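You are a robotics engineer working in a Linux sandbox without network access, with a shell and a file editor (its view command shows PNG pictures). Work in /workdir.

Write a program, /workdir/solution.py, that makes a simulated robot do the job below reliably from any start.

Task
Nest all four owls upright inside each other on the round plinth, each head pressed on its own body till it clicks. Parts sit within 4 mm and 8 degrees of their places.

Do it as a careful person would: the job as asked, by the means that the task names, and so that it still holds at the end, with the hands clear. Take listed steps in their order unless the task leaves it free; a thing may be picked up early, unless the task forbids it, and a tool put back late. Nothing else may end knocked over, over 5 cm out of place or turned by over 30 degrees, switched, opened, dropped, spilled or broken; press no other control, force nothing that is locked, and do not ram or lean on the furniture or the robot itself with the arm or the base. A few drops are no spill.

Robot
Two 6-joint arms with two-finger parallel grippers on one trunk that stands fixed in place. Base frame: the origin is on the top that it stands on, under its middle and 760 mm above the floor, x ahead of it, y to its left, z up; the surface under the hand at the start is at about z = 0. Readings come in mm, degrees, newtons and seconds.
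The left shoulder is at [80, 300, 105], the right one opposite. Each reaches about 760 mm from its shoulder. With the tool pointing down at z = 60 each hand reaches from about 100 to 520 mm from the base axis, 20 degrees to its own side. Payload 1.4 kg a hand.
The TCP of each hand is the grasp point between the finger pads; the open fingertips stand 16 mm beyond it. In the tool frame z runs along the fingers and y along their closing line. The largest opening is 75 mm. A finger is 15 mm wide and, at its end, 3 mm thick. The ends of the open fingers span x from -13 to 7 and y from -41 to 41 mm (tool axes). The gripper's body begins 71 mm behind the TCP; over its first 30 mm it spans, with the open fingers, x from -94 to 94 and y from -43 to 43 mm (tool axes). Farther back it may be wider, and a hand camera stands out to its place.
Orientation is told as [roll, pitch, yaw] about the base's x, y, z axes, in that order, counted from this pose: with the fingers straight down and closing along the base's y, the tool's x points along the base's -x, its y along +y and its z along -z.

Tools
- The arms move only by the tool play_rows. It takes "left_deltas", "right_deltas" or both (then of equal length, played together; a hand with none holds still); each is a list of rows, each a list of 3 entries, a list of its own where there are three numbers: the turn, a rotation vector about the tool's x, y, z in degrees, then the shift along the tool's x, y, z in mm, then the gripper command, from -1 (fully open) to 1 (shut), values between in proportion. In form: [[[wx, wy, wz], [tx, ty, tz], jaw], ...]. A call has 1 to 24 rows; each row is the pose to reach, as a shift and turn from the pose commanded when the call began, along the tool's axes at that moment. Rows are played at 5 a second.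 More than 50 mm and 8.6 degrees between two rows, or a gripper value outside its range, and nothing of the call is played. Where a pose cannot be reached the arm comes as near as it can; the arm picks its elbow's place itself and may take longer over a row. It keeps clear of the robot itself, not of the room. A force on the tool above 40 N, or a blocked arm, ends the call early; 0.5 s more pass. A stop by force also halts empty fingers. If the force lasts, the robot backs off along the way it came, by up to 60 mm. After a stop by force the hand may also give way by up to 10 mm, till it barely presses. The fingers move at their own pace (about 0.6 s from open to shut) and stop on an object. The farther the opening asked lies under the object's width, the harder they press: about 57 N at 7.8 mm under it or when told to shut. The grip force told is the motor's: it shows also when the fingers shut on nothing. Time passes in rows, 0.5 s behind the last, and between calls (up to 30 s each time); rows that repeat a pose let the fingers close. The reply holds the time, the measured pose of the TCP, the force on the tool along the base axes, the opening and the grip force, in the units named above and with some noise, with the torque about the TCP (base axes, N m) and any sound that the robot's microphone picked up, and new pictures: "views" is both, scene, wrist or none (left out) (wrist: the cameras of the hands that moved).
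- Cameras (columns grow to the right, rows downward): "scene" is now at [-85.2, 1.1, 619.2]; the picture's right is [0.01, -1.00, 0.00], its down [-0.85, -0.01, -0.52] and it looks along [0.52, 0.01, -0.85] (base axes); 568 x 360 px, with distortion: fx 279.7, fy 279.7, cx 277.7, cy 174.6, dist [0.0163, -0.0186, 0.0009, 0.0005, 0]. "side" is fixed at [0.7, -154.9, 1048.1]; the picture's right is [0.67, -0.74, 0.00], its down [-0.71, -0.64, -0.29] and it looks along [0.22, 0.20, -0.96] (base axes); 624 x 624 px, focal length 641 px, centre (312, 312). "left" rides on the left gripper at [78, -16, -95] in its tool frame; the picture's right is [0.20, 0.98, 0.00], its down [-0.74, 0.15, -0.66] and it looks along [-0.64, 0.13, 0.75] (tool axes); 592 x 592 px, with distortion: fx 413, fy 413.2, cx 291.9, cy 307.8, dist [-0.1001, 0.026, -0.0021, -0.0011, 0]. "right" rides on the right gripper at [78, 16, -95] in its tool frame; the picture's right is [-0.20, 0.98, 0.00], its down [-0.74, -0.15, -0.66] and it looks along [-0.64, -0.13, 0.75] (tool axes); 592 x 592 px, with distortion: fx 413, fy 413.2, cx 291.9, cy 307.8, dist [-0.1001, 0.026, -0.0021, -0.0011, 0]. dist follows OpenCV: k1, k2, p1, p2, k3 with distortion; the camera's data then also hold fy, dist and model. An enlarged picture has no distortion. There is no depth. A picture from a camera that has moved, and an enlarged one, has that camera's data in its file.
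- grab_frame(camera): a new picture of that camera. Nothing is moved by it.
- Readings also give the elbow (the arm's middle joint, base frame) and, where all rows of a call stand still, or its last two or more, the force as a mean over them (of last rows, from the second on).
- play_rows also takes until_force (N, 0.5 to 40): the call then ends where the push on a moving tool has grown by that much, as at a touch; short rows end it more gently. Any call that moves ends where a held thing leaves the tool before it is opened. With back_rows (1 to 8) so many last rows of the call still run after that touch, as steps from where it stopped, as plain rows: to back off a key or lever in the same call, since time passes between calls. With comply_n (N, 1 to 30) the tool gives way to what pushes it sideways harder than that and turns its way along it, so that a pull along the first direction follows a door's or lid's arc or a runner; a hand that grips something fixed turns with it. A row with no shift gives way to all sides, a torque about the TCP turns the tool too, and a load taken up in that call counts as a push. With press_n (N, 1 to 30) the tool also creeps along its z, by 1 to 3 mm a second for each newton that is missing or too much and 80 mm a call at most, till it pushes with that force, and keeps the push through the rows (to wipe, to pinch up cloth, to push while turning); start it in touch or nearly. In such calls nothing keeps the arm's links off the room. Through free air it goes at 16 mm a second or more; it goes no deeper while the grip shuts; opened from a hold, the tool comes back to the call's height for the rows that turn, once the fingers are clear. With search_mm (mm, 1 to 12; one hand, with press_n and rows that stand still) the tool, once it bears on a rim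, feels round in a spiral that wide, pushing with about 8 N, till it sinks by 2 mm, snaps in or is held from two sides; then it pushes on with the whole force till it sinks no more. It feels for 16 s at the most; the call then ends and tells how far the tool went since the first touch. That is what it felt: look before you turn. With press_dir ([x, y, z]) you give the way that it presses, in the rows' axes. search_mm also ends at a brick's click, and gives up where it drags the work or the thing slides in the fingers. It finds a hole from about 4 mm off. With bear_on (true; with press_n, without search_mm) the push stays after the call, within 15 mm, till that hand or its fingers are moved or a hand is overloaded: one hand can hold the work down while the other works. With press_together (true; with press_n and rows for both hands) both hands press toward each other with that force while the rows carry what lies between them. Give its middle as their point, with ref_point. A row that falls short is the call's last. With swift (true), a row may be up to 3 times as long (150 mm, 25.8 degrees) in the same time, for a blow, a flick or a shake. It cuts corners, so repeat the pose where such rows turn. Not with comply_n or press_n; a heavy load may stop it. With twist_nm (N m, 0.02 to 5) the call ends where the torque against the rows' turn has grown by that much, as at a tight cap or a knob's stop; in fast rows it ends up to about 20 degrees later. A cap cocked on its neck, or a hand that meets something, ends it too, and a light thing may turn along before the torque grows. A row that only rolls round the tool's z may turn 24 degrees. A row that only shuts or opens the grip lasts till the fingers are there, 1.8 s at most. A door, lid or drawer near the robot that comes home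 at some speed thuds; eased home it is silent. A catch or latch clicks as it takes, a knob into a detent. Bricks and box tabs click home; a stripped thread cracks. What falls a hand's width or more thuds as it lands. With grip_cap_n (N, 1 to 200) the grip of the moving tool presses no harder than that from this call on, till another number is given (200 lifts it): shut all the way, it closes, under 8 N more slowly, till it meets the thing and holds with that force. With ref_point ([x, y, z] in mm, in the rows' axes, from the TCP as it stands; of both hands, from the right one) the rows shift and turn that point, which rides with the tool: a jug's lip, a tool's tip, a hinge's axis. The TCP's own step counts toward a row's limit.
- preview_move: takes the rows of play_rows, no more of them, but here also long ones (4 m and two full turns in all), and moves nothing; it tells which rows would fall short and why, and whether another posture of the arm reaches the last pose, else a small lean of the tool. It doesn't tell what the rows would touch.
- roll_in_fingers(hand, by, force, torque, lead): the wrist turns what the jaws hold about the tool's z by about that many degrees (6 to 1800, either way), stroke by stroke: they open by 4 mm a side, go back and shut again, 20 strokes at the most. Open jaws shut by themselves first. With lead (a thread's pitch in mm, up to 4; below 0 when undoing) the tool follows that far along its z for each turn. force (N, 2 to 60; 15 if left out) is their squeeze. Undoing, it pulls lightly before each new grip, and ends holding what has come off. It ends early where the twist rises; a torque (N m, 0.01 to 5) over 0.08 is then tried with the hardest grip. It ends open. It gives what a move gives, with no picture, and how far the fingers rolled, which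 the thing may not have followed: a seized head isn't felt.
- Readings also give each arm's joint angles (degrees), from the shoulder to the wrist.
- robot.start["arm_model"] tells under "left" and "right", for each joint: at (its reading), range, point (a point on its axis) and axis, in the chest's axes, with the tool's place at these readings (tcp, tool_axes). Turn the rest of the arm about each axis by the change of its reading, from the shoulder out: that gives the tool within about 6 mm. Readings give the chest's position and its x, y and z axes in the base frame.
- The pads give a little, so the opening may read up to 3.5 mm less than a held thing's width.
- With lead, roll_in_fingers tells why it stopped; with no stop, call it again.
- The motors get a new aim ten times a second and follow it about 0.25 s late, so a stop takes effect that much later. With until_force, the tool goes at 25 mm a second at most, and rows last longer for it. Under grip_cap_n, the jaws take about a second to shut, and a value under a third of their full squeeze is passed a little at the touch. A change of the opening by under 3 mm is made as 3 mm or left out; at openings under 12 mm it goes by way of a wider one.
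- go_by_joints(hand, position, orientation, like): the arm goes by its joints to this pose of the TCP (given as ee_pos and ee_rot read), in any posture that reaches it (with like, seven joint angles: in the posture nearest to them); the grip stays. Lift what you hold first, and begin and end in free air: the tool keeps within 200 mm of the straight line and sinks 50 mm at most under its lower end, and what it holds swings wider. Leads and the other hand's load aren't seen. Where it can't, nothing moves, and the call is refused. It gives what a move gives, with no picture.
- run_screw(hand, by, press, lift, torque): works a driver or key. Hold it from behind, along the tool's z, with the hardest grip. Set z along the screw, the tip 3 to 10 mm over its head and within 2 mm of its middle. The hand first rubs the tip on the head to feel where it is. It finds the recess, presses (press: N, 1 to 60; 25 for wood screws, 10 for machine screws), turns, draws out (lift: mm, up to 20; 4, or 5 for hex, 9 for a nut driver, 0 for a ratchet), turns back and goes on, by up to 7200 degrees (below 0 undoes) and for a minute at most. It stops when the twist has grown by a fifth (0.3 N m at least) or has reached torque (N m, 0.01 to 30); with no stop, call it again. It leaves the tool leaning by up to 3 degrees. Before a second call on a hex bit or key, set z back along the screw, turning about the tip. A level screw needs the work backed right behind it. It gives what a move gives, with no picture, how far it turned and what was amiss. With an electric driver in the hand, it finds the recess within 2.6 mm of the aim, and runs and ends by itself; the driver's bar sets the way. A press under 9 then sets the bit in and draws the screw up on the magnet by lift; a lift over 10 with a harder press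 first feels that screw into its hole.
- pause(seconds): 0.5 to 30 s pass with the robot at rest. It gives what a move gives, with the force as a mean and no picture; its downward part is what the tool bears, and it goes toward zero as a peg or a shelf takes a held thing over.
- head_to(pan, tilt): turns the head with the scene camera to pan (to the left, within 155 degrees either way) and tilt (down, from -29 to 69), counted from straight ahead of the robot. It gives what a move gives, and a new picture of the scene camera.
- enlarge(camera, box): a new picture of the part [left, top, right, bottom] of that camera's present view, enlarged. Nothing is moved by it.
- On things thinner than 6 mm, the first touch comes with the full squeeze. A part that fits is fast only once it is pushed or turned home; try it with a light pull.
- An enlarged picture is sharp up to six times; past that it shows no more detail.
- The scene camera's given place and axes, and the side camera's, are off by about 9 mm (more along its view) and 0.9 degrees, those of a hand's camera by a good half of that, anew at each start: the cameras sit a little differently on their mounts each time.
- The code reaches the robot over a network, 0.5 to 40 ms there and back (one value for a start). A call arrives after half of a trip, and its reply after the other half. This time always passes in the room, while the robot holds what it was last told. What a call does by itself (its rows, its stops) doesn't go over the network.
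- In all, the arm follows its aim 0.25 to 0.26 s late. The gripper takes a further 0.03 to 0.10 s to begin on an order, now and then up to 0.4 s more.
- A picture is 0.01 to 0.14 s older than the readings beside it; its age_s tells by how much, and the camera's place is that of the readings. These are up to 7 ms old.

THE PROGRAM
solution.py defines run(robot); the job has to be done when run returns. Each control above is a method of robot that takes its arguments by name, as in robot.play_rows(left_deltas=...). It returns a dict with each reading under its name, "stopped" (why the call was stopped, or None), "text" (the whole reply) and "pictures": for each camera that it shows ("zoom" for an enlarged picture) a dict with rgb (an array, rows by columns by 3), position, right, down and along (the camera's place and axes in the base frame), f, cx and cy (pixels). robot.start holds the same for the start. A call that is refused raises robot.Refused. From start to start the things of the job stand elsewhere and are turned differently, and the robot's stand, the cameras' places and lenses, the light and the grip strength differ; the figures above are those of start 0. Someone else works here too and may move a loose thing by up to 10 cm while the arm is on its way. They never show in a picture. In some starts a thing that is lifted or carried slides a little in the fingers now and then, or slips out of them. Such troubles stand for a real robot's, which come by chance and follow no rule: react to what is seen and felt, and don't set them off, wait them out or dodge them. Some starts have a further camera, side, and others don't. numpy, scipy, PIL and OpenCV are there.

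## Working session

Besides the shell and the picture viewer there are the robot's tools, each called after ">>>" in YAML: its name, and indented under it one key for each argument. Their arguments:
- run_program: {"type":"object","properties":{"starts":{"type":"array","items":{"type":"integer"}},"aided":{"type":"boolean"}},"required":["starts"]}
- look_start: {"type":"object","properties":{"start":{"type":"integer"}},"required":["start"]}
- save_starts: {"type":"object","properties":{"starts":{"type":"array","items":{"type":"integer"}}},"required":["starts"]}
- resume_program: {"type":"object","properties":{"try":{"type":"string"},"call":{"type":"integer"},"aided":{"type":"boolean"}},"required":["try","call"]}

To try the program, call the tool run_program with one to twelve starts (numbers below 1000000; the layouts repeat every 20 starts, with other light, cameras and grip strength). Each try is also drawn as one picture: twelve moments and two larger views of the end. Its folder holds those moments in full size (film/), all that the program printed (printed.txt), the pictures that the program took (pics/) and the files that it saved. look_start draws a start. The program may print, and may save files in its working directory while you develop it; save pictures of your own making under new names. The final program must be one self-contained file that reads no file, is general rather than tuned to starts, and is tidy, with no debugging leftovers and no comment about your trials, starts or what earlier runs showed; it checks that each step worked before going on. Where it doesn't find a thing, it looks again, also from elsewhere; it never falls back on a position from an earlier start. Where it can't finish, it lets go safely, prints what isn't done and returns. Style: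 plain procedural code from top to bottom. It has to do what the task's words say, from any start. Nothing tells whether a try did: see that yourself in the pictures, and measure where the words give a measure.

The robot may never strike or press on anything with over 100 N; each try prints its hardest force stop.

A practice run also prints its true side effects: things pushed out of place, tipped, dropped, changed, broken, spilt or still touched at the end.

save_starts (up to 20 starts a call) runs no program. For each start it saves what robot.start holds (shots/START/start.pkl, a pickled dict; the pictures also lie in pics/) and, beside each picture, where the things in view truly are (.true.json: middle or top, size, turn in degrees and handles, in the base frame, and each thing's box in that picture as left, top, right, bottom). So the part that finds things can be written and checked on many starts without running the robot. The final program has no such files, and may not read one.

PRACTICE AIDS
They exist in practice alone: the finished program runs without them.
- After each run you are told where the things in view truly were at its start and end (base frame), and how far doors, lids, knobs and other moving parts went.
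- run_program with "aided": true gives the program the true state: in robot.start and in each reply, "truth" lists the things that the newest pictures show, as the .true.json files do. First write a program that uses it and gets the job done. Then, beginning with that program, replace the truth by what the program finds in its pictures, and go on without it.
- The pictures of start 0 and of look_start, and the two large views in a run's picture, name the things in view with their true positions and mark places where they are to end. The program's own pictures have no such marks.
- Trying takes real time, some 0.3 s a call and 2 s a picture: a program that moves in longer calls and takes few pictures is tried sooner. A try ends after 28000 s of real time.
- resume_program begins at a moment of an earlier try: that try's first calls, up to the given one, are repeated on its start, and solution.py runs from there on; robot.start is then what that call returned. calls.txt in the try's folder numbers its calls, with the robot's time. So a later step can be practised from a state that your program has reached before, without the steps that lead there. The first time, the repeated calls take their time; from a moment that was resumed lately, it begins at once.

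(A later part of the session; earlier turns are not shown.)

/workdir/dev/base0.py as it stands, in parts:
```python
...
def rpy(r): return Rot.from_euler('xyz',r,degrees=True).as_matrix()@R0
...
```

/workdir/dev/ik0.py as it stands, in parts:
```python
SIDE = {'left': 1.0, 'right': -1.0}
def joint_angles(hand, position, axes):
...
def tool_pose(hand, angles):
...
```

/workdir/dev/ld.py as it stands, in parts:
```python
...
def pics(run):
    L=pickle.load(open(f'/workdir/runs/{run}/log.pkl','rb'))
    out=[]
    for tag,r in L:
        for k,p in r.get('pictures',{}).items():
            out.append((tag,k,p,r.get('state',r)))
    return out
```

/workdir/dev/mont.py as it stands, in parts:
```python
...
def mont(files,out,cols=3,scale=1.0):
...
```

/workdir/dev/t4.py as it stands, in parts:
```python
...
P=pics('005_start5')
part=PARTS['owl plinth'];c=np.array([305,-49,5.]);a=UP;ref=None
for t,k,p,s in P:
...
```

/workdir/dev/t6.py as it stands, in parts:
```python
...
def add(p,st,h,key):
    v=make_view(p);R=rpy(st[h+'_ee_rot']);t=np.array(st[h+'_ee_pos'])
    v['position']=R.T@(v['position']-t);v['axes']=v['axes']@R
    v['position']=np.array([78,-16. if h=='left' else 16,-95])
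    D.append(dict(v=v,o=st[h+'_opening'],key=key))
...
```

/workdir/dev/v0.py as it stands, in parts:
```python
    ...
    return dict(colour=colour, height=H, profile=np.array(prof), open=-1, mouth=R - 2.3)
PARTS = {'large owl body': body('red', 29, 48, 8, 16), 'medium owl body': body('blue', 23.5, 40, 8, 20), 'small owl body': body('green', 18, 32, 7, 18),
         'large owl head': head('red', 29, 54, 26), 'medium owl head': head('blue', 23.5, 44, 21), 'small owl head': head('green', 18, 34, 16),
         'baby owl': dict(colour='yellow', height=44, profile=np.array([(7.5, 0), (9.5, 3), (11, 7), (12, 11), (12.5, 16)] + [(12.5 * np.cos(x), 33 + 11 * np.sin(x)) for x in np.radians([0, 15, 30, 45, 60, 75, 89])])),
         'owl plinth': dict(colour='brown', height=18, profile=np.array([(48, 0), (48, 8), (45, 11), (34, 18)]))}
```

View /tmp/a.png

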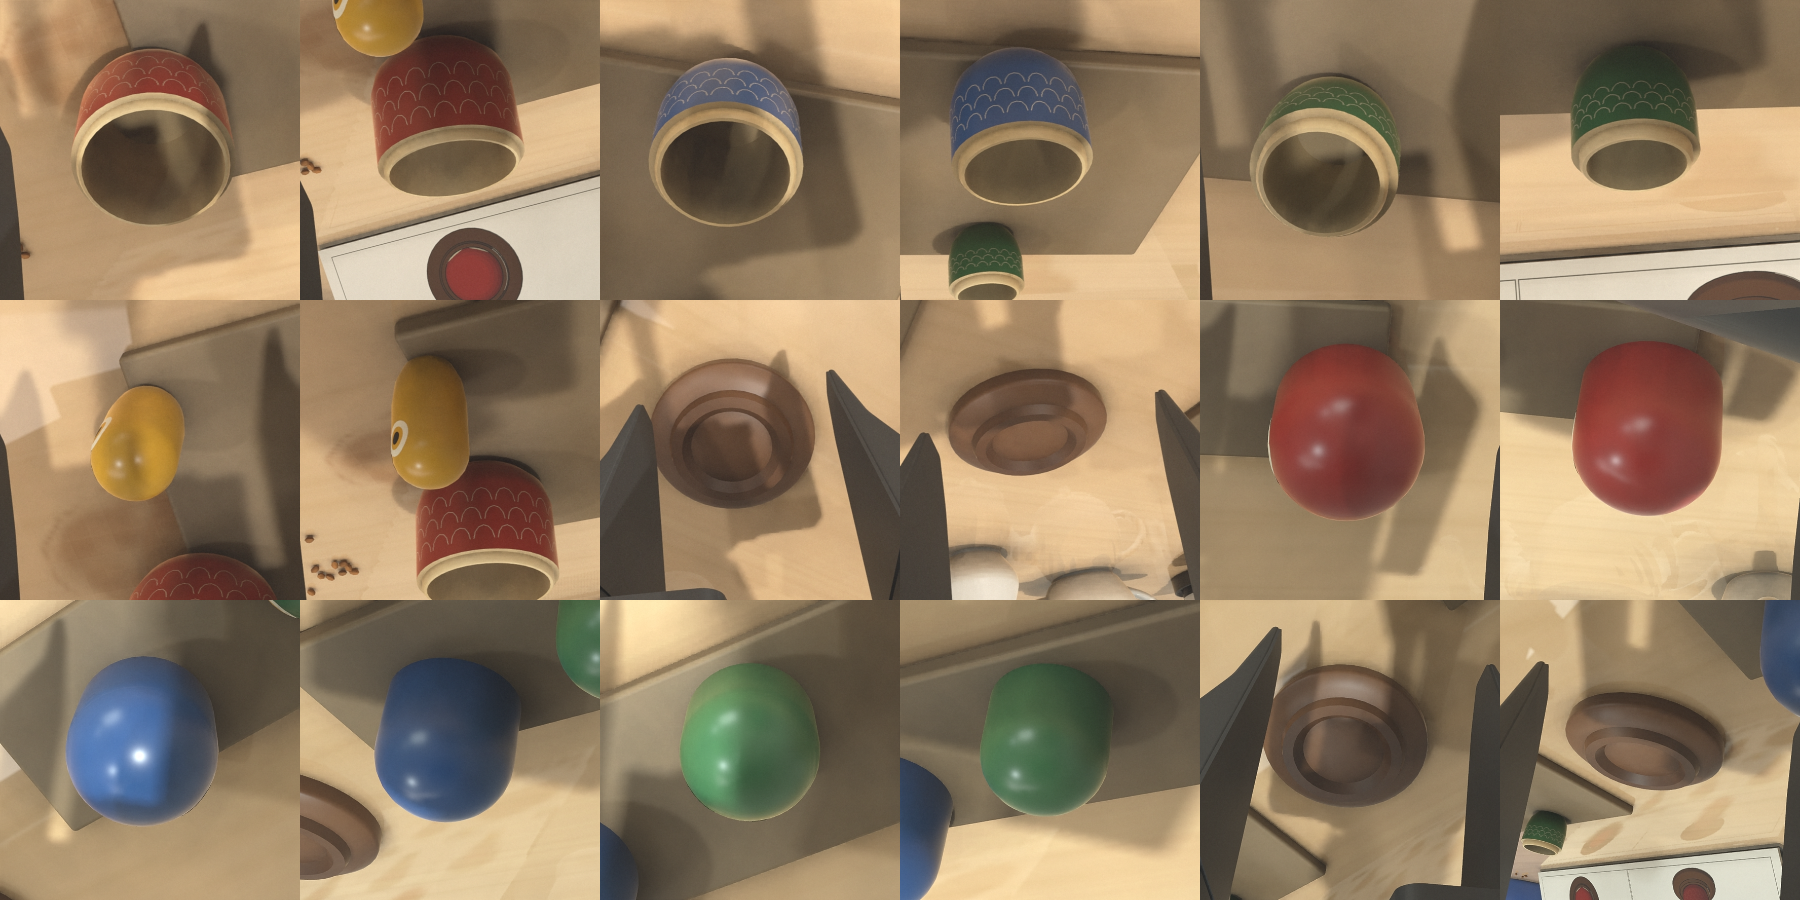

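```bash
cd /workdir/dev; cat > v1.py <<'EOF'
import cv2
import numpy as np
from scipy.spatial.transform import Rotation

UP = np.array([0.0, 0.0, 1.0])
TURN = np.linspace(0, 2 * np.pi, 96, endpoint=False)
COS, SIN = np.cos(TURN), np.sin(TURN)
PAINT = {'red': (1.0, -0.3, 0.17, 0.36), 'blue': (-0.6, -0.8, 0.28, 0.45),
         'green': (-1.0, 0.55, 0.1, 0.28), 'yellow': (-0.5, 1.0, 0.13, 0.33),
         'brown': (1.0, -0.62, 0.04, 0.1)}

def unit(v):
    return np.asarray(v, float) / max(np.linalg.norm(v), 1e-12)
def turn(vector):
    return Rotation.from_rotvec(vector).as_matrix()
def turn_of(matrix):
    return Rotation.from_matrix(matrix).as_rotvec()
def angle(a, b):
    return np.degrees(np.arctan2(np.linalg.norm(np.cross(a, b)), np.dot(a, b)))
def swing(a, b):
    return turn(unit(np.cross(a, b)) * np.radians(angle(a, b)))
def across(axis):
    a = unit(np.cross(axis, [1.0, 0, 0] if abs(axis[0]) < 0.8 else [0, 1.0, 0]))
    return a, np.cross(axis, a)
def spokes_of(axis):
    a, b = across(axis)
    return np.outer(COS, a) + np.outer(SIN, b)

def make_view(picture, table=None):
    rgb = np.ascontiguousarray(picture['rgb'])
    focal = np.array([picture['f'], picture.get('fy', picture['f'])], float)
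    middle = np.array([picture['cx'], picture['cy']], float) - 0.5
    if picture.get('dist') is not None:
        matrix = np.array([[focal[0], 0, middle[0]], [0, focal[1], middle[1]], [0, 0, 1]])
        rgb = cv2.undistort(rgb, matrix, np.array(picture['dist'], float))
    logs = np.log(cv2.GaussianBlur(rgb.astype(np.float32), (0, 0), 0.8) + 6)
    a, b = logs[..., 0] - logs[..., 1], logs[..., 1] - logs[..., 2]
    if table is None:
        wood = (a > 0.02) & (a < 0.3) & (b > 0.16) & (b < 0.45) & (logs[..., 1] > 4.3)
        table = (np.median(a[wood]), np.median(b[wood])) if wood.sum() > 2000 else (0.17, 0.28)
    u, _, v = np.linalg.svd(np.array([picture['right'], picture['down'], picture['along']], float))
    return dict(rgb=rgb, image=np.dstack([logs[..., 1], a - table[0], b - table[1]]).astype(np.float32), table=table,
                focal=focal, middle=middle, position=np.array(picture['position'], float), axes=u @ v,
                open=np.ones(rgb.shape[:2], np.uint8))

def paint_share(image, colour):
    ka, kb, low, high = PAINT[colour]
    share = np.clip((ka * image[..., 1] + kb * image[..., 2] - low) / (high - low), 0, 1)
    if colour == 'yellow':
        share = share * np.clip((image[..., 1] + 0.2) / 0.1, 0, 1)
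    if colour == 'brown':
        share = share * np.clip((0.36 - image[..., 1] + 0.3 * image[..., 2]) / 0.1, 0, 1)
    return share

def project(view, points):
    local = (points - view['position']) @ view['axes'].T
    return local[..., :2] / np.maximum(local[..., 2:], 1.0) * view['focal'] + view['middle']
def ray(view, pixel):
    return unit(np.append((np.asarray(pixel) - view['middle']) / view['focal'], 1.0) @ view['axes'])
def scale_at(view, point):
    return view['focal'][0] / max((point - view['position']) @ view['axes'][2], 30)
def sample(image, pixels):
    pixels = pixels.astype(np.float32)
    return cv2.remap(image, pixels[..., 0], pixels[..., 1], cv2.INTER_LINEAR, borderMode=cv2.BORDER_REPLICATE)

def cloud_of(part, centre, axis):
    profile = part['profile']
    return (centre + (profile[:, 1, None, None] - part['height'] / 2) * axis + profile[:, 0, None, None] * spokes_of(axis)).reshape(-1, 3)

def outline(view, cloud, count):
    flat = project(view, cloud)
    order = cv2.convexHull(flat.astype(np.float32), returnPoints=False)[:, 0]
    order = np.append(order, order[0])
    steps = np.diff(flat[order], axis=0)
    length = np.linalg.norm(steps, axis=1) + 1e-9
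    run = np.append(0, np.cumsum(length))
    at = (np.arange(count) + 0.5) / count * run[-1]
    k = np.searchsorted(run, at) - 1
    share = ((at - run[k]) / length[k])[:, None]
    normals = np.stack([steps[k, 1], -steps[k, 0]], 1) / length[k, None]
    normals *= np.sign(np.sum(normals * (flat[order[k]] - flat[order].mean(0)), 1))[:, None]
    return cloud[order[k]] * (1 - share) + cloud[order[k + 1]] * share, normals, np.stack([order[k], order[k + 1]], 1)

def edges(view, part, centre, axis):
    points, normals, ends = outline(view, cloud_of(part, centre, axis), 120)
    kinds = np.zeros(len(points), int)
    if 'open' not in part:
        return points, normals, kinds
    end = len(part['profile']) - 1 if part['open'] > 0 else 0
    rim = centre + (part['profile'][end, 1] - part['height'] / 2) * axis
    if (view['position'] - rim) @ axis * part['open'] < 0:
        return points, normals, kinds
    keep = (ends // len(TURN) != end).any(1)
    found = [(points[keep], normals[keep], kinds[keep])]
    spokes = spokes_of(axis)
    for kind, radius, middle in ((0, part['profile'][end, 0], rim), (1, part['mouth'], centre + axis * part['open'] * part['height'] / 2)):
        ring = middle + radius * spokes
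        seen = project(view, ring)
        along = np.roll(seen, -1, 0) - np.roll(seen, 1, 0)
        out = np.stack([along[:, 1], -along[:, 0]], 1) / (np.linalg.norm(along, axis=1)[:, None] + 1e-9)
        out *= np.sign(np.sum(out * (seen - seen.mean(0)), 1))[:, None]
        sight = view['position'] - ring
        sight /= np.linalg.norm(sight, axis=1)[:, None]
        keep = np.sum(sight * spokes, 1) > 0.08 if kind == 0 else sight @ axis * part['open'] > 0.15
        found.append((ring[keep], out[keep] * (1 if kind else -1), np.full(keep.sum(), kind)))
    return tuple(np.concatenate(x) for x in zip(*found))

def in_sight(view, pixels):
    height, width = view['open'].shape
    inside = (pixels > 4).all(1) & (pixels < [width - 5, height - 5]).all(1)
    index = np.where(inside[:, None], pixels, 0).astype(int)
    return inside & (view['open'][index[:, 1], index[:, 0]] > 0)

def find_edges(view, part, points, normals, kinds, reach, scale):
    pixels = project(view, points)
    pace = max(1.0, reach * scale / 20)
    band = int(np.clip(round(1.5 * scale / pace), 2, 8))
    half = int(np.ceil(reach * scale / pace)) + band + 2
    t = np.arange(-half, half + 1) * pace
    side = np.stack([-normals[:, 1], normals[:, 0]], 1)
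    grid = pixels[:, None] + t[None, :, None] * normals[:, None]
    lines = sum(sample(view['image'], grid + shift * side[:, None]) for shift in (-1.5, 0, 1.5)) / 3
    slope = np.gradient(lines, axis=1)
    sharp = np.sqrt(slope[..., 0] ** 2 + 4 * slope[..., 1] ** 2 + 4 * slope[..., 2] ** 2)
    total = np.cumsum(paint_share(lines, part['colour']), 1)
    inner = (np.roll(total, 1, 1) - np.roll(total, band + 1, 1)) / band
    outer = (np.roll(total, -band - 1, 1) - np.roll(total, -1, 1)) / band
    mouth = (kinds == 1)[:, None]
    sharp = np.where(mouth, np.maximum(slope[..., 0], 0), sharp)
    score = sharp * np.where(mouth, 1 - np.maximum(inner, outer), np.clip(inner - outer, 0, 1))
    score[(sharp < np.roll(sharp, 1, 1)) | (sharp < np.roll(sharp, -1, 1))] = 0
    score[:, :band + 2] = score[:, -band - 2:] = 0
    best = np.argmax(score / (1 + (t / (reach * scale)) ** 2), 1)
    row = np.arange(len(best))
    before, peak, after = (sharp[row, np.clip(best + d, 0, 2 * half)] for d in (-1, 0, 1))
    offset = t[best] + pace * np.clip(0.5 * (before - after) / np.minimum(before - 2 * peak + after, -1e-9), -0.5, 0.5)
    return offset, np.clip((score[row, best] - 0.01) / 0.03, 0, 1) * in_sight(view, pixels)

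def pixel_gradient(view, points, normals):
    local = (points - view['position']) @ view['axes'].T
    g = normals * view['focal']
    return (np.column_stack([g, -np.sum(g * local[:, :2], 1) / local[:, 2]]) / local[:, 2:]) @ view['axes']

def fit(view, part, centre, axis, reaches=(5, 5, 3, 3, 2, 2, 1.2, 1.2, 1, 1)):
    centre, axis = np.array(centre, float), unit(axis)
    for reach in reaches:
        scale = scale_at(view, centre)
        points, normals, kinds = edges(view, part, centre, axis)
        offset, strength = find_edges(view, part, points, normals, kinds, reach, scale)
        g = pixel_gradient(view, points, normals) / scale
        a, b = across(axis)
        spin = np.cross(points - centre, g)
        jac = np.column_stack([g, spin @ a / 25, spin @ b / 25])
        miss = offset / scale
        step = np.zeros(5)
        for width in (reach, reach / 2, reach / 4, reach / 4):
            weight = strength / (1 + ((miss - jac @ step) / max(width / 2, 0.4 / scale)) ** 2) ** 2
            step = np.linalg.solve(jac.T @ (jac * weight[:, None]) + np.eye(5) * 0.003 * reach ** 2, jac.T @ (weight * miss))
        centre = centre + step[:3]
        axis = turn((step[3] * a + step[4] * b) / 25) @ axis
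    good = strength * (np.abs(miss - jac @ step) < max(0.3, 0.9 / scale))
    return dict(centre=centre, axis=axis, match=good.sum() / max(in_sight(view, project(view, points)).sum(), 0.4 * len(good)))

def polygon(view, points):
    return cv2.convexHull(project(view, points).astype(np.float32))[:, 0]

def guesses(view, part, centre, axes, slack):
    scale = scale_at(view, centre)
    size = int(part['height'] / 2 + part['profile'][:, 0].max() * 0.75 + 10)
    steps = np.arange(-size - slack, size + slack + 1)
    pixel = project(view, centre)
    grid = pixel + np.stack(np.meshgrid(steps, steps), -1) * scale
    seen = in_sight(view, grid.reshape(-1, 2)).reshape(grid.shape[:2]).astype(np.float32)
    paint = sample(cv2.GaussianBlur(paint_share(view['image'], part['colour']), (0, 0), 0.4 * scale), grid) * seen
    found = []
    for axis in axes:
        region = np.zeros((2 * size + 1, 2 * size + 1), np.float32)
        cloud = cloud_of(part, centre, axis)
        cv2.fillConvexPoly(region, np.round((polygon(view, cloud) - pixel) / scale + size).astype(np.int32), 1)
        around = cv2.dilate(region, np.ones((11, 11)))
        if 'open' in part:
            rim = cloud[-len(TURN):] if part['open'] > 0 else cloud[:len(TURN)]
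            if (view['position'] - rim.mean(0)) @ axis * part['open'] > 0:
                cv2.fillConvexPoly(region, np.round((polygon(view, rim) - pixel) / scale + size).astype(np.int32), 0)
        both = cv2.matchTemplate(paint, region, cv2.TM_CCORR)
        either = np.maximum(cv2.matchTemplate(seen, region, cv2.TM_CCORR), 0.6 * region.sum()) + cv2.matchTemplate(paint, around - region, cv2.TM_CCORR)
        _, score, _, at = cv2.minMaxLoc(both / (either + 100))
        sight = ray(view, pixel + (np.array(at) - slack) * scale)
        found.append((score, view['position'] + sight * view['focal'][0] / scale / (sight @ view['axes'][2]), swing(unit(centre - view['position']), sight) @ axis))
    return sorted(found, key=lambda guess: -guess[0])

def axes_near(axis, spread):
    a, b = across(axis)
    found = [axis]
    for tilt in np.radians(np.arange(15, spread + 1, 15)):
        for way in np.linspace(0, 2 * np.pi, max(1, int(round(24 * np.sin(tilt)))), endpoint=False):
            found.append(axis * np.cos(tilt) + (a * np.cos(way) + b * np.sin(way)) * np.sin(tilt))
    return found

def locate(view, part, centre, axis, slack, spread, tries=3):
    found = guesses(view, part, centre, axes_near(axis, spread), slack)[:tries]
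    return max((fit(view, part, centre, axis) for _, centre, axis in found), key=lambda seen: seen['match'])

def finger_corners(opening, side):
    corners = []
    for z, back, gap, near, far in ((16, -4.95, -0.09, 2.66, 2.66), (-12, -29.3, 0.62, 6.96, 6.0)):
        for x, thickness in ((7, near), (back, far)):
            corners += [[x, side * (opening / 2 + gap), z], [x, side * (opening / 2 + gap + thickness), z]]
    return np.array(corners, float)

def camera_shift(view, position, axes, opening):
    contrast = view['image'][..., 0] + 2 * view['image'][..., 2]
    scale = scale_at(view, position)
    shift = np.zeros(3)
    for stage in range(5):
        found = [outline(view, position + finger_corners(opening, side) @ axes.T - shift, 70) for side in (-1, 1)]
        points, normals, ends = (np.concatenate(x) for x in zip(*found))
        points, normals = points[(ends < 4).any(1)], normals[(ends < 4).any(1)]
        if stage == 0:
            steps = np.arange(-19.5, 20, 1.5)
            grid = np.stack(np.meshgrid(steps, steps, steps), -1).reshape(-1, 3)
            pixels = project(view, points[None] - grid[:, None])
            score = np.clip(sample(contrast, pixels + normals * scale) - sample(contrast, pixels - normals * scale), -0.5, 0.5).mean(1)
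            shift = grid[np.argmax(score)]
            continue
        t = np.arange(-1.5 * scale, 1.5 * scale, 0.5)
        rise = np.maximum(np.gradient(sample(contrast, project(view, points)[:, None] + t[None, :, None] * normals[:, None]), axis=1), 0) ** 4 + 1e-12
        miss = (rise * t).sum(1) / rise.sum(1) / scale
        jac = pixel_gradient(view, points, normals) / scale
        step = np.zeros(3)
        for _ in range(5):
            weight = 1 / (1 + ((miss - jac @ step) / 0.2) ** 2)
            step = np.linalg.solve(jac.T @ (jac * weight[:, None]) + 1e-3 * np.eye(3), jac.T @ (weight * miss))
        shift = shift - step
    return axes.T @ shift, np.mean(np.abs(miss - jac @ step) < 0.3)

def draw(view, part, centre, axis, img=None, reach=1.5):
    img = view['rgb'].copy() if img is None else img
    points, normals, kinds = edges(view, part, centre, axis)
    scale = scale_at(view, centre)
    offset, strength = find_edges(view, part, points, normals, kinds, reach, scale)
    for p, n, o, s in zip(project(view, points), normals, offset, strength):
        cv2.circle(img, tuple(np.round(np.clip(p,-9999,9999) * 16).astype(int).tolist()), 18, (0, 255, 255) if s > 0.3 and abs(o) < max(0.9, 0.3 * scale) else (255, 0, 255), -1, cv2.LINE_AA, 4)
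    return img

def body(colour, R, H, foot, knee):
    t = np.linspace(0, 1, 6)
    prof = [(R - foot * (1 - x) ** 2, knee * x) for x in t] + [(R, H - 4)]
    return dict(colour=colour, height=H, profile=np.array(prof), open=1, mouth=R - 4)
def head(colour, R, H, dome):
    t = np.radians([0, 12, 24, 36, 48, 60, 72, 82, 89])
    prof = [(R, 0)] + [(R * np.cos(x), H - dome + dome * np.sin(x)) for x in t]
    return dict(colour=colour, height=H, profile=np.array(prof), open=-1, mouth=R - 2.3)
PARTS = {'large owl body': body('red', 29, 48, 8, 16), 'medium owl body': body('blue', 23.5, 40, 8, 20), 'small owl body': body('green', 18, 32, 7, 18),
         'large owl head': head('red', 29, 54, 26), 'medium owl head': head('blue', 23.5, 44, 21), 'small owl head': head('green', 18, 34, 16),
         'baby owl': dict(colour='yellow', height=44, profile=np.array([(7.5, 0), (9.5, 3), (11, 7), (12, 11), (12.5, 16)] + [(12.5 * np.cos(x), 33 + 11 * np.sin(x)) for x in np.radians([0, 15, 30, 45, 60, 75, 89])])),
         'owl plinth': dict(colour='brown', height=18, profile=np.array([(48, 0), (48, 8), (45, 11), (34, 18)]))}
EOF
cat > t7.py <<'EOF'
from v1 import *; from ld import *; from mont import mont; from kin import rpy
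import pickle,time,json
P=pics('004_start5'); st=pickle.load(open('../runs/004_start5/log.pkl','rb'))[0][1]
T={t['name']:np.array(t['centre']) for t in st['truth']}; T['owl plinth']=np.array([300,-40,9.])
cal={};tab={}
for h in ('left','right'):
    v=make_view(st['pictures'][h]); tab[h]=v['table'];t0=time.time()
    cal[h]=camera_shift(v,np.array(st[h+'_ee_pos']),rpy(st[h+'_ee_rot']),st[h+'_opening']);print(cal[h],time.time()-t0)
ims=[];cam='scene'
tab['scene']=make_view(st['pictures']['scene'])['table']
for t,k,p,s in P:
    if k!='zoom': cam=k; continue
    if t=='fingers': continue
    v=make_view(p,tab[cam])
    if cam!='scene': v['position']=v['position']+rpy(s[cam+'_ee_rot'])@cal[cam][0]
    t0=time.time();f=locate(v,PARTS[t],T[t],UP,25,30)
    print(t,cam,(f['centre']-T[t]).round(1),f['axis'].round(3),round(f['match'],2),round(time.time()-t0,2))
    ims.append(cv2.resize(draw(v,PARTS[t],f['centre'],f['axis']),(320,320),interpolation=cv2.INTER_AREA))
mont(ims[8:],'/tmp/a.png',6,1)
EOF
python t7.py
```

```text
(array([-0.84422201,  0.92728579,  4.36391547]), np.float64(0.9361702127659575)) 0.3146812915802002
(array([ 1.82413576, -0.24754044, -0.85291882]), np.float64(0.9574468085106383)) 0.17525243759155273
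large owl body scene [  5.3 -15.4 -11.2] [-0.016  0.009  1.   ] 0.67 0.12
medium owl body scene [  2.9 -11.2  -8.1] [0.006 0.01  1.   ] 0.71 0.11
small owl body scene [  5.2 -13.3  -9.2] [0.005 0.005 1.   ] 0.73 0.1
baby owl scene [ 10.2 -20.1 -23.9] [ 0.047 -0.046  0.998] 0.89 0.09
large owl head scene [ 13.6  -7.2 -18.4] [0.006 0.037 0.999] 0.89 0.11
medium owl head scene [ 10.6 -10.1 -15.5] [-0.029  0.005  1.   ] 1.0 0.1
small owl head scene [ 12.5  -8.1 -18.6] [-0.037 -0.004  0.999] 0.91 0.09
owl plinth scene [  8.  -11.8 -12.2] [-0.008  0.006  1.   ] 0.99 0.1
large owl body right [-6.5  2.  -2.5] [0.085 0.003 0.996] 0.78 0.13
large owl body right [ -2.8  -1.1 -15.9] [0.08  0.034 0.996] 0.8 0.15
medium owl body right [-3.4 -9.   0. ] [0.086 0.041 0.995] 0.75 0.13
medium owl body right [  0.5 -11.1 -11.6] [0.062 0.066 0.996] 0.72 0.17
small owl body right [-1.6 -5.7  4. ] [0.103 0.015 0.995] 0.84 0.19
small owl body right [ -0.7  -5.4 -11.7] [0.067 0.046 0.997] 0.69 0.19
baby owl right [-5.4 -2.1  2.3] [ 0.132 -0.019  0.991] 0.9 0.15
baby owl right [ -0.5  -8.6 -13.4] [0.254 0.015 0.967] 0.74 0.15
owl plinth right [  2.4 -11.    2.2] [0.057 0.041 0.998] 0.78 0.15
owl plinth right [  4.3 -10.6 -12.3] [0.039 0.062 0.997] 0.91 0.14
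large owl head left [-3.1 -0.9 -3.3] [ 0.05  -0.008  0.999] 0.8 0.16
large owl head left [-0.8 -0.9 -4.5] [ 0.039 -0.01   0.999] 0.98 0.16
medium owl head left [-2.6 -0.4  0.2] [ 0.033 -0.01   0.999] 0.56 0.16
medium owl head left [ 0.7 -2.4 -1.7] [ 0.011 -0.008  1.   ] 0.8 0.16
small owl head left [-1.8  1.3  0.2] [ 0.033 -0.004  0.999] 0.92 0.15
small owl head left [ 0.1 -1.4 -2. ] [ 0.014 -0.01   1.   ] 0.88 0.14
owl plinth left [-3.9 -1.5 -0.6] [0.018 0.006 1.   ] 0.75 0.14
owl plinth left [-0.9 -5.3 -1.7] [ 0.007 -0.005  1.   ] 0.83 0.14
```

View /tmp/a.png

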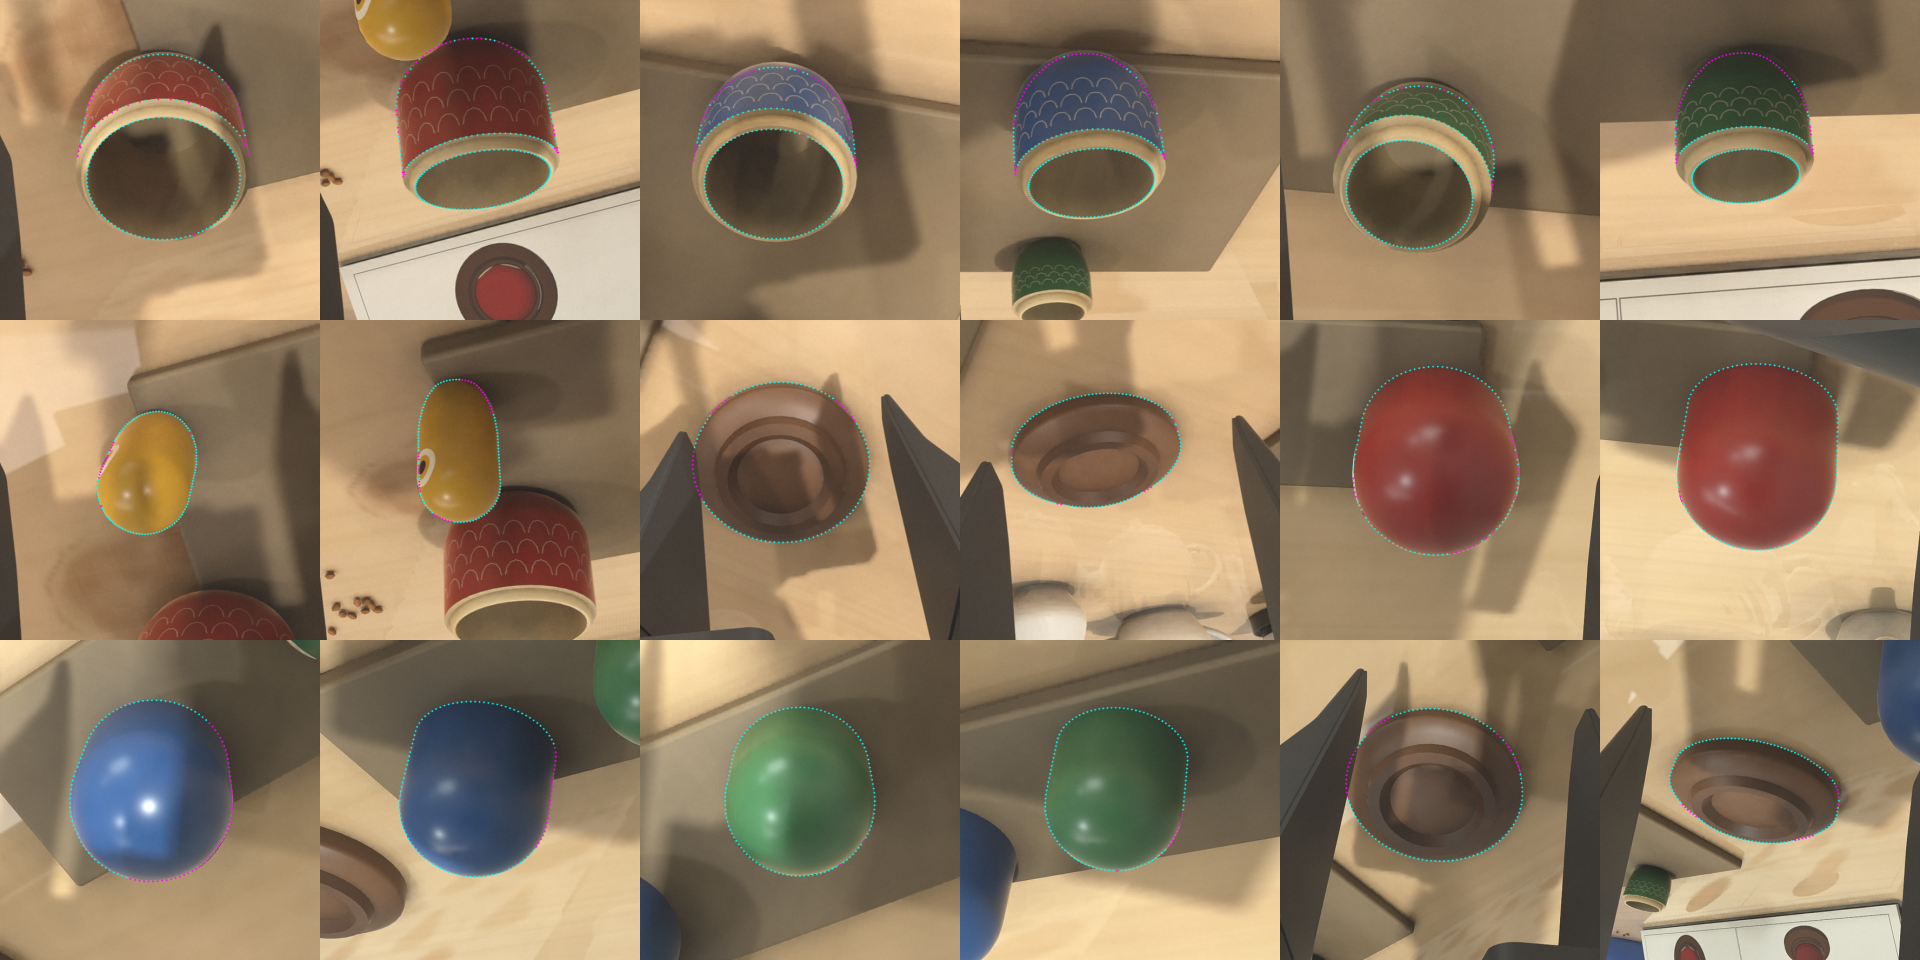

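```bash
cd /workdir/dev; cat > a1.py <<'EOF'
import pickle
DOWN = np.diag([-1.0, 1.0, -1.0])
LOW = np.array([-148, -88, 2, -88, 2, -118]); HIGH = np.array([173, 118, 175, 88, 178, 118])
PINCH = np.array([1.0, 0.0, 12.0])
S = dict(aim={}, jaw={}, shift={}, table={})
LOG = []
def note(reply, tag=''):
    if 'left_ee_pos' in reply: S['read'] = {k: v for k, v in reply.items() if k != 'pictures'}
    LOG.append((tag, dict(reply, state=S['read'])))
    return reply
def pose(hand):
    return np.array(S['read'][hand + '_ee_pos']), Rotation.from_euler('xyz', S['read'][hand + '_ee_rot'], degrees=True).as_matrix() @ DOWN
def show(h, tag=''):
    p, R = pose(h); pc, Rc = S['aim'][h]; r = S['read']
    print(tag, h[0], 't', r['clock'], p, 'err', (p - pc).round(1), np.degrees(turn_of(R @ Rc.T)).round(1), 'F', r[h + '_wrist_force'], 'open', r[h + '_opening'], r[h + '_grasp_force'], r['stopped'] or '', [l for l in r['text'].split('\n') if 'sound' in l.lower() or 'click' in l.lower()])
def play(hand, poses, **options):
    for first in range(0, len(poses), 24):
        position, axes = S['aim'][hand]
        rows = [[np.degrees(turn_of(axes.T @ r)).tolist(), (axes.T @ (p - position)).tolist(), S['jaw'][hand]] for p, r in poses[first:first + 24]]
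        reply = note(S['robot'].play_rows(**{hand + '_deltas': rows}, **options), 'move')
        S['aim'][hand] = poses[first:first + 24][-1]
        if reply['stopped']:
            print('STOP', reply['stopped']); S['aim'][hand] = pose(hand); break
    return reply
def line(start, end, pace):
    spin = turn_of(start[1].T @ end[1])
    count = int(max(1, np.ceil(np.linalg.norm(end[0] - start[0]) / pace), np.ceil(np.degrees(np.linalg.norm(spin)) / 8)))
    return [(start[0] + (end[0] - start[0]) * k / count, start[1] @ turn(spin * k / count)) for k in range(1, count + 1)]
def move(hand, position, axes, pace=25, **options):
    return play(hand, line(S['aim'][hand], (np.array(position, float), axes), pace), **options)
def travel(hand, position, axes):
    first, last = joint_angles(hand, *S['aim'][hand]), joint_angles(hand, np.array(position, float), axes)
    assert (last > LOW).all() and (last < HIGH).all(), last
    for count in range(1, 80):
        poses = [S['aim'][hand]] + [tool_pose(hand, first + (last - first) * k / count) for k in range(1, count + 1)]
        if all(len(line(a, b, 40)) == 1 for a, b in zip(poses, poses[1:])): break
    return play(hand, poses[1:])
def nudge(hand, position, axes, pace=25, **options):
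    now, turned = pose(hand); aim, aimed = S['aim'][hand]
    return move(hand, aim + position - now, axes @ turned.T @ aimed, pace, **options)
def settle(hand, position, axes, within=0.8, tries=4):
    for _ in range(tries):
        now, turned = pose(hand)
        if np.linalg.norm(now - position) < within and np.degrees(np.linalg.norm(turn_of(turned.T @ axes))) < 1: break
        nudge(hand, position, axes)
def open_to(hand, width):
    S['jaw'][hand] = float(np.clip(1 - width / 37.5, -1, 1))
    return play(hand, [S['aim'][hand]])
def grip_axes(axis, yaw, lean):
    y = np.array([-np.sin(np.radians(yaw)), np.cos(np.radians(yaw)), 0]); y = unit(y - (y @ axis) * axis)
    z = np.cross(y, axis) * np.sin(np.radians(lean)) - axis * np.cos(np.radians(lean))
    return np.column_stack([np.cross(y, z), y, z])
def look(hand, points=None, margin=0, tag=''):
    position, axes = pose(hand)
    if points is None:
        picture = note(S['robot'].grab_frame(camera=hand), tag)['pictures'][hand]
    else:
        lens, turned = S['lens', hand]
        whole = dict(S['frame', hand], position=position + axes @ (lens + S['shift'][hand]), axes=turned @ axes.T)
        pixels = project(whole, np.array(points)); wide = margin * np.array([scale_at(whole, p) for p in points])[:, None]
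        low, high = np.clip((pixels - wide).min(0), 0, 492), np.clip((pixels + wide).max(0), 100, 592)
        picture = note(S['robot'].enlarge(camera=hand, box=[int(x) for x in (*low, *high)]), tag)['pictures']['zoom']
    view = make_view(picture, S['table'][hand])
    view['position'] = view['position'] + axes @ S['shift'][hand]
    LOG[-1][1]['hand'] = hand; LOG[-1][1]['shift'] = S['shift'][hand]; LOG[-1][1]['table'] = S['table'][hand]
    return view
def hide(view, points):
    cv2.fillConvexPoly(view['open'], np.round(polygon(view, points)).astype(np.int32), 0)
def begin(robot):
    S['robot'] = robot; note(robot.start, 'start')
    for hand in SIDE:
        position, axes = S['aim'][hand] = pose(hand); S['jaw'][hand] = -1
        view = make_view(robot.start['pictures'][hand]); S['table'][hand] = view['table']
        S['frame', hand] = dict(focal=view['focal'], middle=view['middle'])
        S['lens', hand] = axes.T @ (view['position'] - position), view['axes'] @ axes
        S['shift'][hand], quality = camera_shift(view, position, axes, S['read'][hand + '_opening'])
        print(hand, S['shift'][hand], quality)
def sync(hand, position, axes):
    q = joint_angles(hand, np.array(position, float), axes)
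    note(S['robot'].go_by_joints(hand=hand, position=list(map(float, position)), orientation=Rotation.from_matrix(axes @ DOWN).as_euler('xyz', degrees=True).tolist(), like=np.insert(q, 2, 0).tolist()), 'joints')
    S['aim'][hand] = np.array(position, float), axes
def dump(): pickle.dump(LOG, open('log.pkl', 'wb'))
EOF
cat > e5.py <<'EOF'
GRIP = {'large owl body': 30, 'medium owl body': 28, 'small owl body': 22, 'baby owl': 29, 'small owl head': 17, 'medium owl head': 20, 'large owl head': 22}
FOOT = {'large owl body': 14, 'medium owl body': 42, 'small owl body': 47, 'baby owl': 40, 'small owl head': 52, 'medium owl head': 55, 'large owl head': 58}
N = [0]
def keep(view, *seen):
    img = None
    for name, s in seen:
        img = draw(view, PARTS[name], s['centre'], s['axis'], img); print('   ', name, s['centre'].round(1), s['axis'].round(3), round(s['match'], 2))
    N[0] += 1; cv2.imwrite('v%03d.png' % N[0], img[..., ::-1])
def truth(tag):
    r = note(S['robot'].grab_frame(camera='scene'), 'truth')
    print('TRUTH', tag, [(t['name'].replace('owl ', ''), t['centre'], t['tilt']) for t in r.get('truth', []) if 'owl' in t['name'] and 'board' not in t['name']])
def azimuth(hand, p): return np.degrees(np.arctan2(p[1] - 300 * SIDE[hand], p[0] - 60))
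def park(hand): travel(hand, [250, 300 * SIDE[hand], 260], grip_axes(UP, 0, 45))
def run(robot):
    try: job(robot)
    finally: dump()
def job(robot):
    begin(robot)
    T = {t['name']: np.array(t['centre']) for t in robot.start['truth']}
    plinth = np.array([300, 10, 9.]); lean = 18
    nest = {}
    for hand in SIDE: park(hand)
    for name in GRIP:
        part = PARTS[name]; hand = 'left' if 'head' in name else 'right'; R = part['profile'][:, 0].max(); H = part['height']
        print('=====', name)
        seen = dict(centre=T[name], axis=UP); yaw = azimuth(hand, T[name])
        S['jaw'][hand] = float(np.clip(1 - (2 * R + 20) / 37.5, -1, 1))
        for stage, back in enumerate((75, 35, 0)):
            axes = grip_axes(seen['axis'], yaw, lean)
            target = seen['centre'] + seen['axis'] * (GRIP[name] - H / 2 + back) - axes @ PINCH
            if stage == 0: travel(hand, target + UP * 40, axes); move(hand, target, axes)
            else: settle(hand, target, axes, 1.0 if stage == 2 else 3)
            show(hand, 'approach')
            view = look(hand, [seen['centre']], H * 0.75 + (25, 10, 8)[stage], name)
            seen = locate(view, part, seen['centre'], seen['axis'], (30, 10, 5)[stage], (30, 0, 0)[stage]); keep(view, (name, seen))
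        S['jaw'][hand] = 1; play(hand, [S['aim'][hand]], grip_cap_n=30); show(hand, 'grip')
        move(hand, S['aim'][hand][0] + UP * 70, S['aim'][hand][1]); show(hand, 'lift')
        p, axes = pose(hand); centre = p + axes @ PINCH - seen['axis'] * (GRIP[name] - H / 2)
        view = look(hand, [centre], H * 0.75 + 8, name + ' held')
        held = locate(view, part, centre, seen['axis'], 8, 0); keep(view, (name, held))
        inhand = axes.T @ (held['centre'] - p), axes.T @ held['axis']; print('in hand', inhand[0].round(1), inhand[1].round(3))
        base = 'owl plinth' if name == 'large owl body' else 'large owl body'
        level = 9 if base == 'owl plinth' else 36
        mark = nest.get(hand, dict(centre=plinth, axis=UP, level=9)); mark = dict(mark, centre=mark['centre'] + mark['axis'] * (level - mark['level']))
        yaw = azimuth(hand, plinth)
        clear = 18 if base == 'owl plinth' else 62 if 'head' not in name else {'small owl head': 72, 'medium owl head': 86, 'large owl head': 100}[name]
        for stage, foot in enumerate((clear + 35, clear + 10, clear + 3, FOOT[name])):
            axes = grip_axes(mark['axis'], yaw, lean); axes = swing(axes @ inhand[1], mark['axis']) @ axes
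            target = mark['centre'] + mark['axis'] * (foot + H / 2 - level) - axes @ inhand[0]
            if stage == 0:
                move(hand, np.append(S['aim'][hand][0][:2], max(S['aim'][hand][0][2], min(target[2], 150))), S['aim'][hand][1]); travel(hand, target, axes)
            elif stage == 3: nudge(hand, target, axes, 8)
            else: settle(hand, target, axes, 0.7)
            show(hand, 'over %d' % foot)
            p, axes = pose(hand); centre = p + axes @ inhand[0]
            view = look(hand, [centre, mark['centre']], 60 if stage == 0 else 50, name + ' over')
            held = fit(view, part, centre, axes @ inhand[1])
            whole = dict(view, open=view['open'].copy())
            hide(view, cloud_of(part, held['centre'], held['axis']))
            new = locate(view, PARTS[base], mark['centre'], mark['axis'], 30 if stage == 0 else 8, 0); keep(whole, (name, held), (base, new))
            if stage < 3:
                mark = dict(new, level=level); inhand = axes.T @ (held['centre'] - p), axes.T @ held['axis']
            off = held['centre'] - held['axis'] * H / 2 - new['centre']
            print('   foot above table %.1f' % (off @ new['axis'] + level), 'off', (off - new['axis'] * (off @ new['axis'])).round(1), 'angle %.1f' % angle(held['axis'], new['axis']), 'in hand', inhand[0].round(1))
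        nest[hand] = mark
        open_to(hand, 2 * R + 10); show(hand, 'open')
        move(hand, S['aim'][hand][0] + UP * 45, S['aim'][hand][1]); look(hand, [mark['centre'] + UP * 20], 60, name + ' placed')
        truth('placed')
        if 'head' in name:
            top = {'small owl head': 82, 'medium owl head': 96, 'large owl head': 110}[name]
            S['jaw'][hand] = 1; play(hand, [S['aim'][hand]])
            axes = grip_axes(mark['axis'], yaw, lean)
            view = look(hand, [mark['centre'] + UP * 30], 50, name + ' top')
            s = locate(view, part, mark['centre'] + mark['axis'] * (top - level - H / 2), mark['axis'], 8, 0); keep(view, (name, s))
            tip = np.array([3, 0, 16.])
            target = s['centre'] + s['axis'] * H / 2 - axes @ tip
            settle(hand, target + mark['axis'] * 6, axes); show(hand, 'above')
            look(hand, [target - UP * 20], 55, name + ' press')
            aim = S['aim'][hand][0]
            for depth in range(6, 40, 3):
                r = move(hand, aim - mark['axis'] * depth, S['aim'][hand][1]); show(hand, 'press %d' % depth)
                if 'click' in r['text'].lower() or r['stopped']: print(r['text'][:1500]); break
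            look(hand, [target - UP * 20], 55, name + ' pressed')
            move(hand, aim + UP * 30, S['aim'][hand][1]); truth('pressed')
        if name in ('baby owl', 'large owl head'): park(hand)
        else: move(hand, np.append(S['aim'][hand][0][:2], max(160, S['aim'][hand][0][2])), S['aim'][hand][1])
EOF
cat v1.py ik0.py a1.py e5.py > ../solution.py; cd ..; python -c "import solution"
```

```text
(no output)
```

>>> run_program:
  starts: [0]
  aided: true

```text
start 0: the program ran to its end; ended at 211 s after 297 calls; force stops 0; side effects: none; picture: runs/007_start0/film.png
truly, at the start (base frame, mm): large owl body middle [348.0, -235.0, 32.0], turned -105.0 degrees; medium owl body middle [228.0, -101.0, 28.0], turned 88.0 degrees; small owl body middle [326.0, -101.0, 24.0], turned 38.0 degrees; baby owl middle [280.0, -195.0, 30.0], turned 149.0 degrees; large owl head middle [257.0, 287.0, 34.0], turned -105.0 degrees; medium owl head middle [282.0, 110.0, 26.0], turned -64.0 degrees; small owl head middle [202.0, 154.0, 25.0], turned -10.0 degrees; milk jug middle [445.0, 405.0, 50.0], turned -170.0 degrees; owl body board middle [300.0, -185.0, 4.0], turned -90.0 degrees; teapot lid middle [599.0, 283.0, 129.0], turned 110.0 degrees; leaflet middle [585.0, -210.0, 133.0], turned -90.0 degrees; teapot middle [600.0, 280.0, 59.0], turned 110.0 degrees; owl head board middle [223.0, 213.0, 4.0], turned -83.0 degrees; poetry book middle [350.0, -510.0, 33.0], turned 85.0 degrees; travel book middle [350.0, -510.0, 12.0], turned 98.0 degrees; sugar bowl lid middle [530.0, 80.0, 76.0], turned 90.0 degrees
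truly, at the end (base frame, mm): large owl body middle [300.0, 11.0, 37.0], turned -79.0 degrees; medium owl body middle [299.0, 11.0, 37.0], turned 76.0 degrees; small owl body middle [299.0, 10.0, 37.0], turned 50.0 degrees; baby owl middle [298.0, 9.0, 47.0], turned 167.0 degrees; large owl head middle [376.0, -31.0, 27.0], turned -163.0 degrees; medium owl head middle [302.0, 13.0, 83.0], turned -79.0 degrees; small owl head middle [284.0, 249.0, 18.0], turned 115.0 degrees; owl head board middle [223.0, 213.0, 4.0], turned -83.0 degrees; owl body board middle [300.0, -185.0, 4.0], turned -90.0 degrees; milk jug middle [445.0, 405.0, 50.0], turned -170.0 degrees; poetry book middle [350.0, -510.0, 33.0], turned 85.0 degrees; travel book middle [350.0, -510.0, 12.0], turned 98.0 degrees; water jug middle [290.0, 620.0, 105.0], turned 110.0 degrees; teapot lid middle [599.0, 283.0, 129.0], turned 110.0 degrees; kettle lid middle [534.0, 546.0, 215.0], turned to -0.0 degrees (shut 0.0, open 82.0); owl plinth middle [300.0, 10.0, 9.0], turned -90.0 degrees
truly, parts that move: kettle lid turns from 0 (shut) to 82 (open) degrees: -0 at the start, -0 to -0 on the way, -0 at the end
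0.1] angle 11.2 in hand [ 2.8 -0.3  9.4]
open l t 191.7 [303.3  -5.9 111.7] err [ 1.2 -6.4  5.9] [-1.6 -0.6 -0.3] F [0.4, 0.0, 0.9] open 67.6 0.0  []
TRUTH placed [('large body', [301.0, 10.0, 37.0], 0), ('medium body', [301.0, 10.0, 37.0], 0), ('small body', [302.0, 11.0, 37.0], 0), ('baby owl', [301.0, 14.0, 64.0], 20), ('large head', [382.0, -20.0, 27.0], 158), ('medium head', [292.0, -1.0, 82.0], 57), ('small head', [284.0, 249.0, 18.0], 90), ('plinth', [300.0, 10.0, 9.0], 0), ('sugar blid', [530.0, 80.0, 76.0], 0), ('sugar bowl', [530.0, 80.0, 33.0], 0)]
    large owl head [302.2   2.6  75. ] [ 0.025 -0.069  0.997] 0.1
above l t 198.3 [301.2   2.4 124.4] err [-3.6  0.   1.6] [0.  0.  0.2] F [-0.9, 1.3, -0.5] open 0.0 0.1  []
press 6 l t 199.0 [303.6  -0.8 123.3] err [-1.3 -3.2  6.5] [-0.7 -0.5  0.2] F [0.9, -1.2, 2.7] open 0.0 0.1  []
press 9 l t 199.7 [3.055e+02 1.000e-01 1.225e+02] err [ 0.5 -2.3  8.7] [-0.8 -0.7  0.3] F [1.0, -0.1, 4.7] open 0.0 0.0  []
press 12 l t 200.4 [306.9   0.8 122.1] err [ 1.9 -1.6 11.3] [-1.1 -1.1  0.3] F [0.7, -0.9, 3.7] open 0.0 0.1  []
press 15 l t 201.1 [308.    1.3 121.3] err [ 2.9 -1.1 13.5] [-0.9 -1.6  0.5] F [2.0, -0.4, 6.1] open 0.0 0.1  []
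press 18 l t 201.8 [310.9   3.6 112.5] err [5.7 1.2 7.7] [-0.1 -1.5  0.7] F [0.6, 0.6, 2.1] open 0.0 0.1  []
press 21 l t 202.6 [310.2   4.2 106.6] err [5.  1.8 4.8] [-0.1 -1.3  0.6] F [1.2, 0.0, 0.8] open 0.0 0.0  []
press 24 l t 203.3 [309.9   4.3 104.2] err [4.6 2.  5.4] [-0.1 -1.3  0.6] F [0.4, -0.6, 2.2] open 0.0 0.0  []
press 27 l t 204.0 [310.2   3.9 101.5] err [4.9 1.6 5.7] [-0.1 -1.3  0.5] F [0.1, 0.9, 1.6] open 0.0 0.1  []
press 30 l t 204.7 [310.7   3.3  99.3] err [5.3 1.  6.5] [-0.2 -1.4  0.5] F [0.9, 0.9, 1.1] open 0.0 0.2  []
press 33 l t 205.4 [311.3   2.   96.3] err [ 5.8 -0.3  6.5] [-0.5 -1.7  0.5] F [0.7, 0.1, 1.2] open 0.0 0.1  []
press 36 l t 206.1 [313.2   0.6  94.9] err [ 7.7 -1.7  8.1] [-0.8 -2.   0.6] F [1.2, 0.1, 1.4] open 0.0 0.0  []
press 39 l t 206.8 [315.2  -1.1  93.3] err [ 9.6 -3.4  9.5] [-1.2 -2.6  0.6] F [-0.3, 1.3, 1.1] open 0.0 0.1  []
TRUTH pressed [('large body', [300.0, 11.0, 37.0], 0), ('medium body', [299.0, 11.0, 37.0], 0), ('small body', [299.0, 10.0, 37.0], 0), ('baby owl', [298.0, 9.0, 47.0], 1), ('large head', [376.0, -31.0, 27.0], 180), ('medium head', [301.0, 12.0, 82.0], 12), ('small head', [284.0, 249.0, 18.0], 90), ('plinth', [300.0, 10.0, 9.0], 0), ('sugar blid', [530.0, 80.0, 76.0], 0), ('sugar bowl', [530.0, 80.0, 33.0], 0)]
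```

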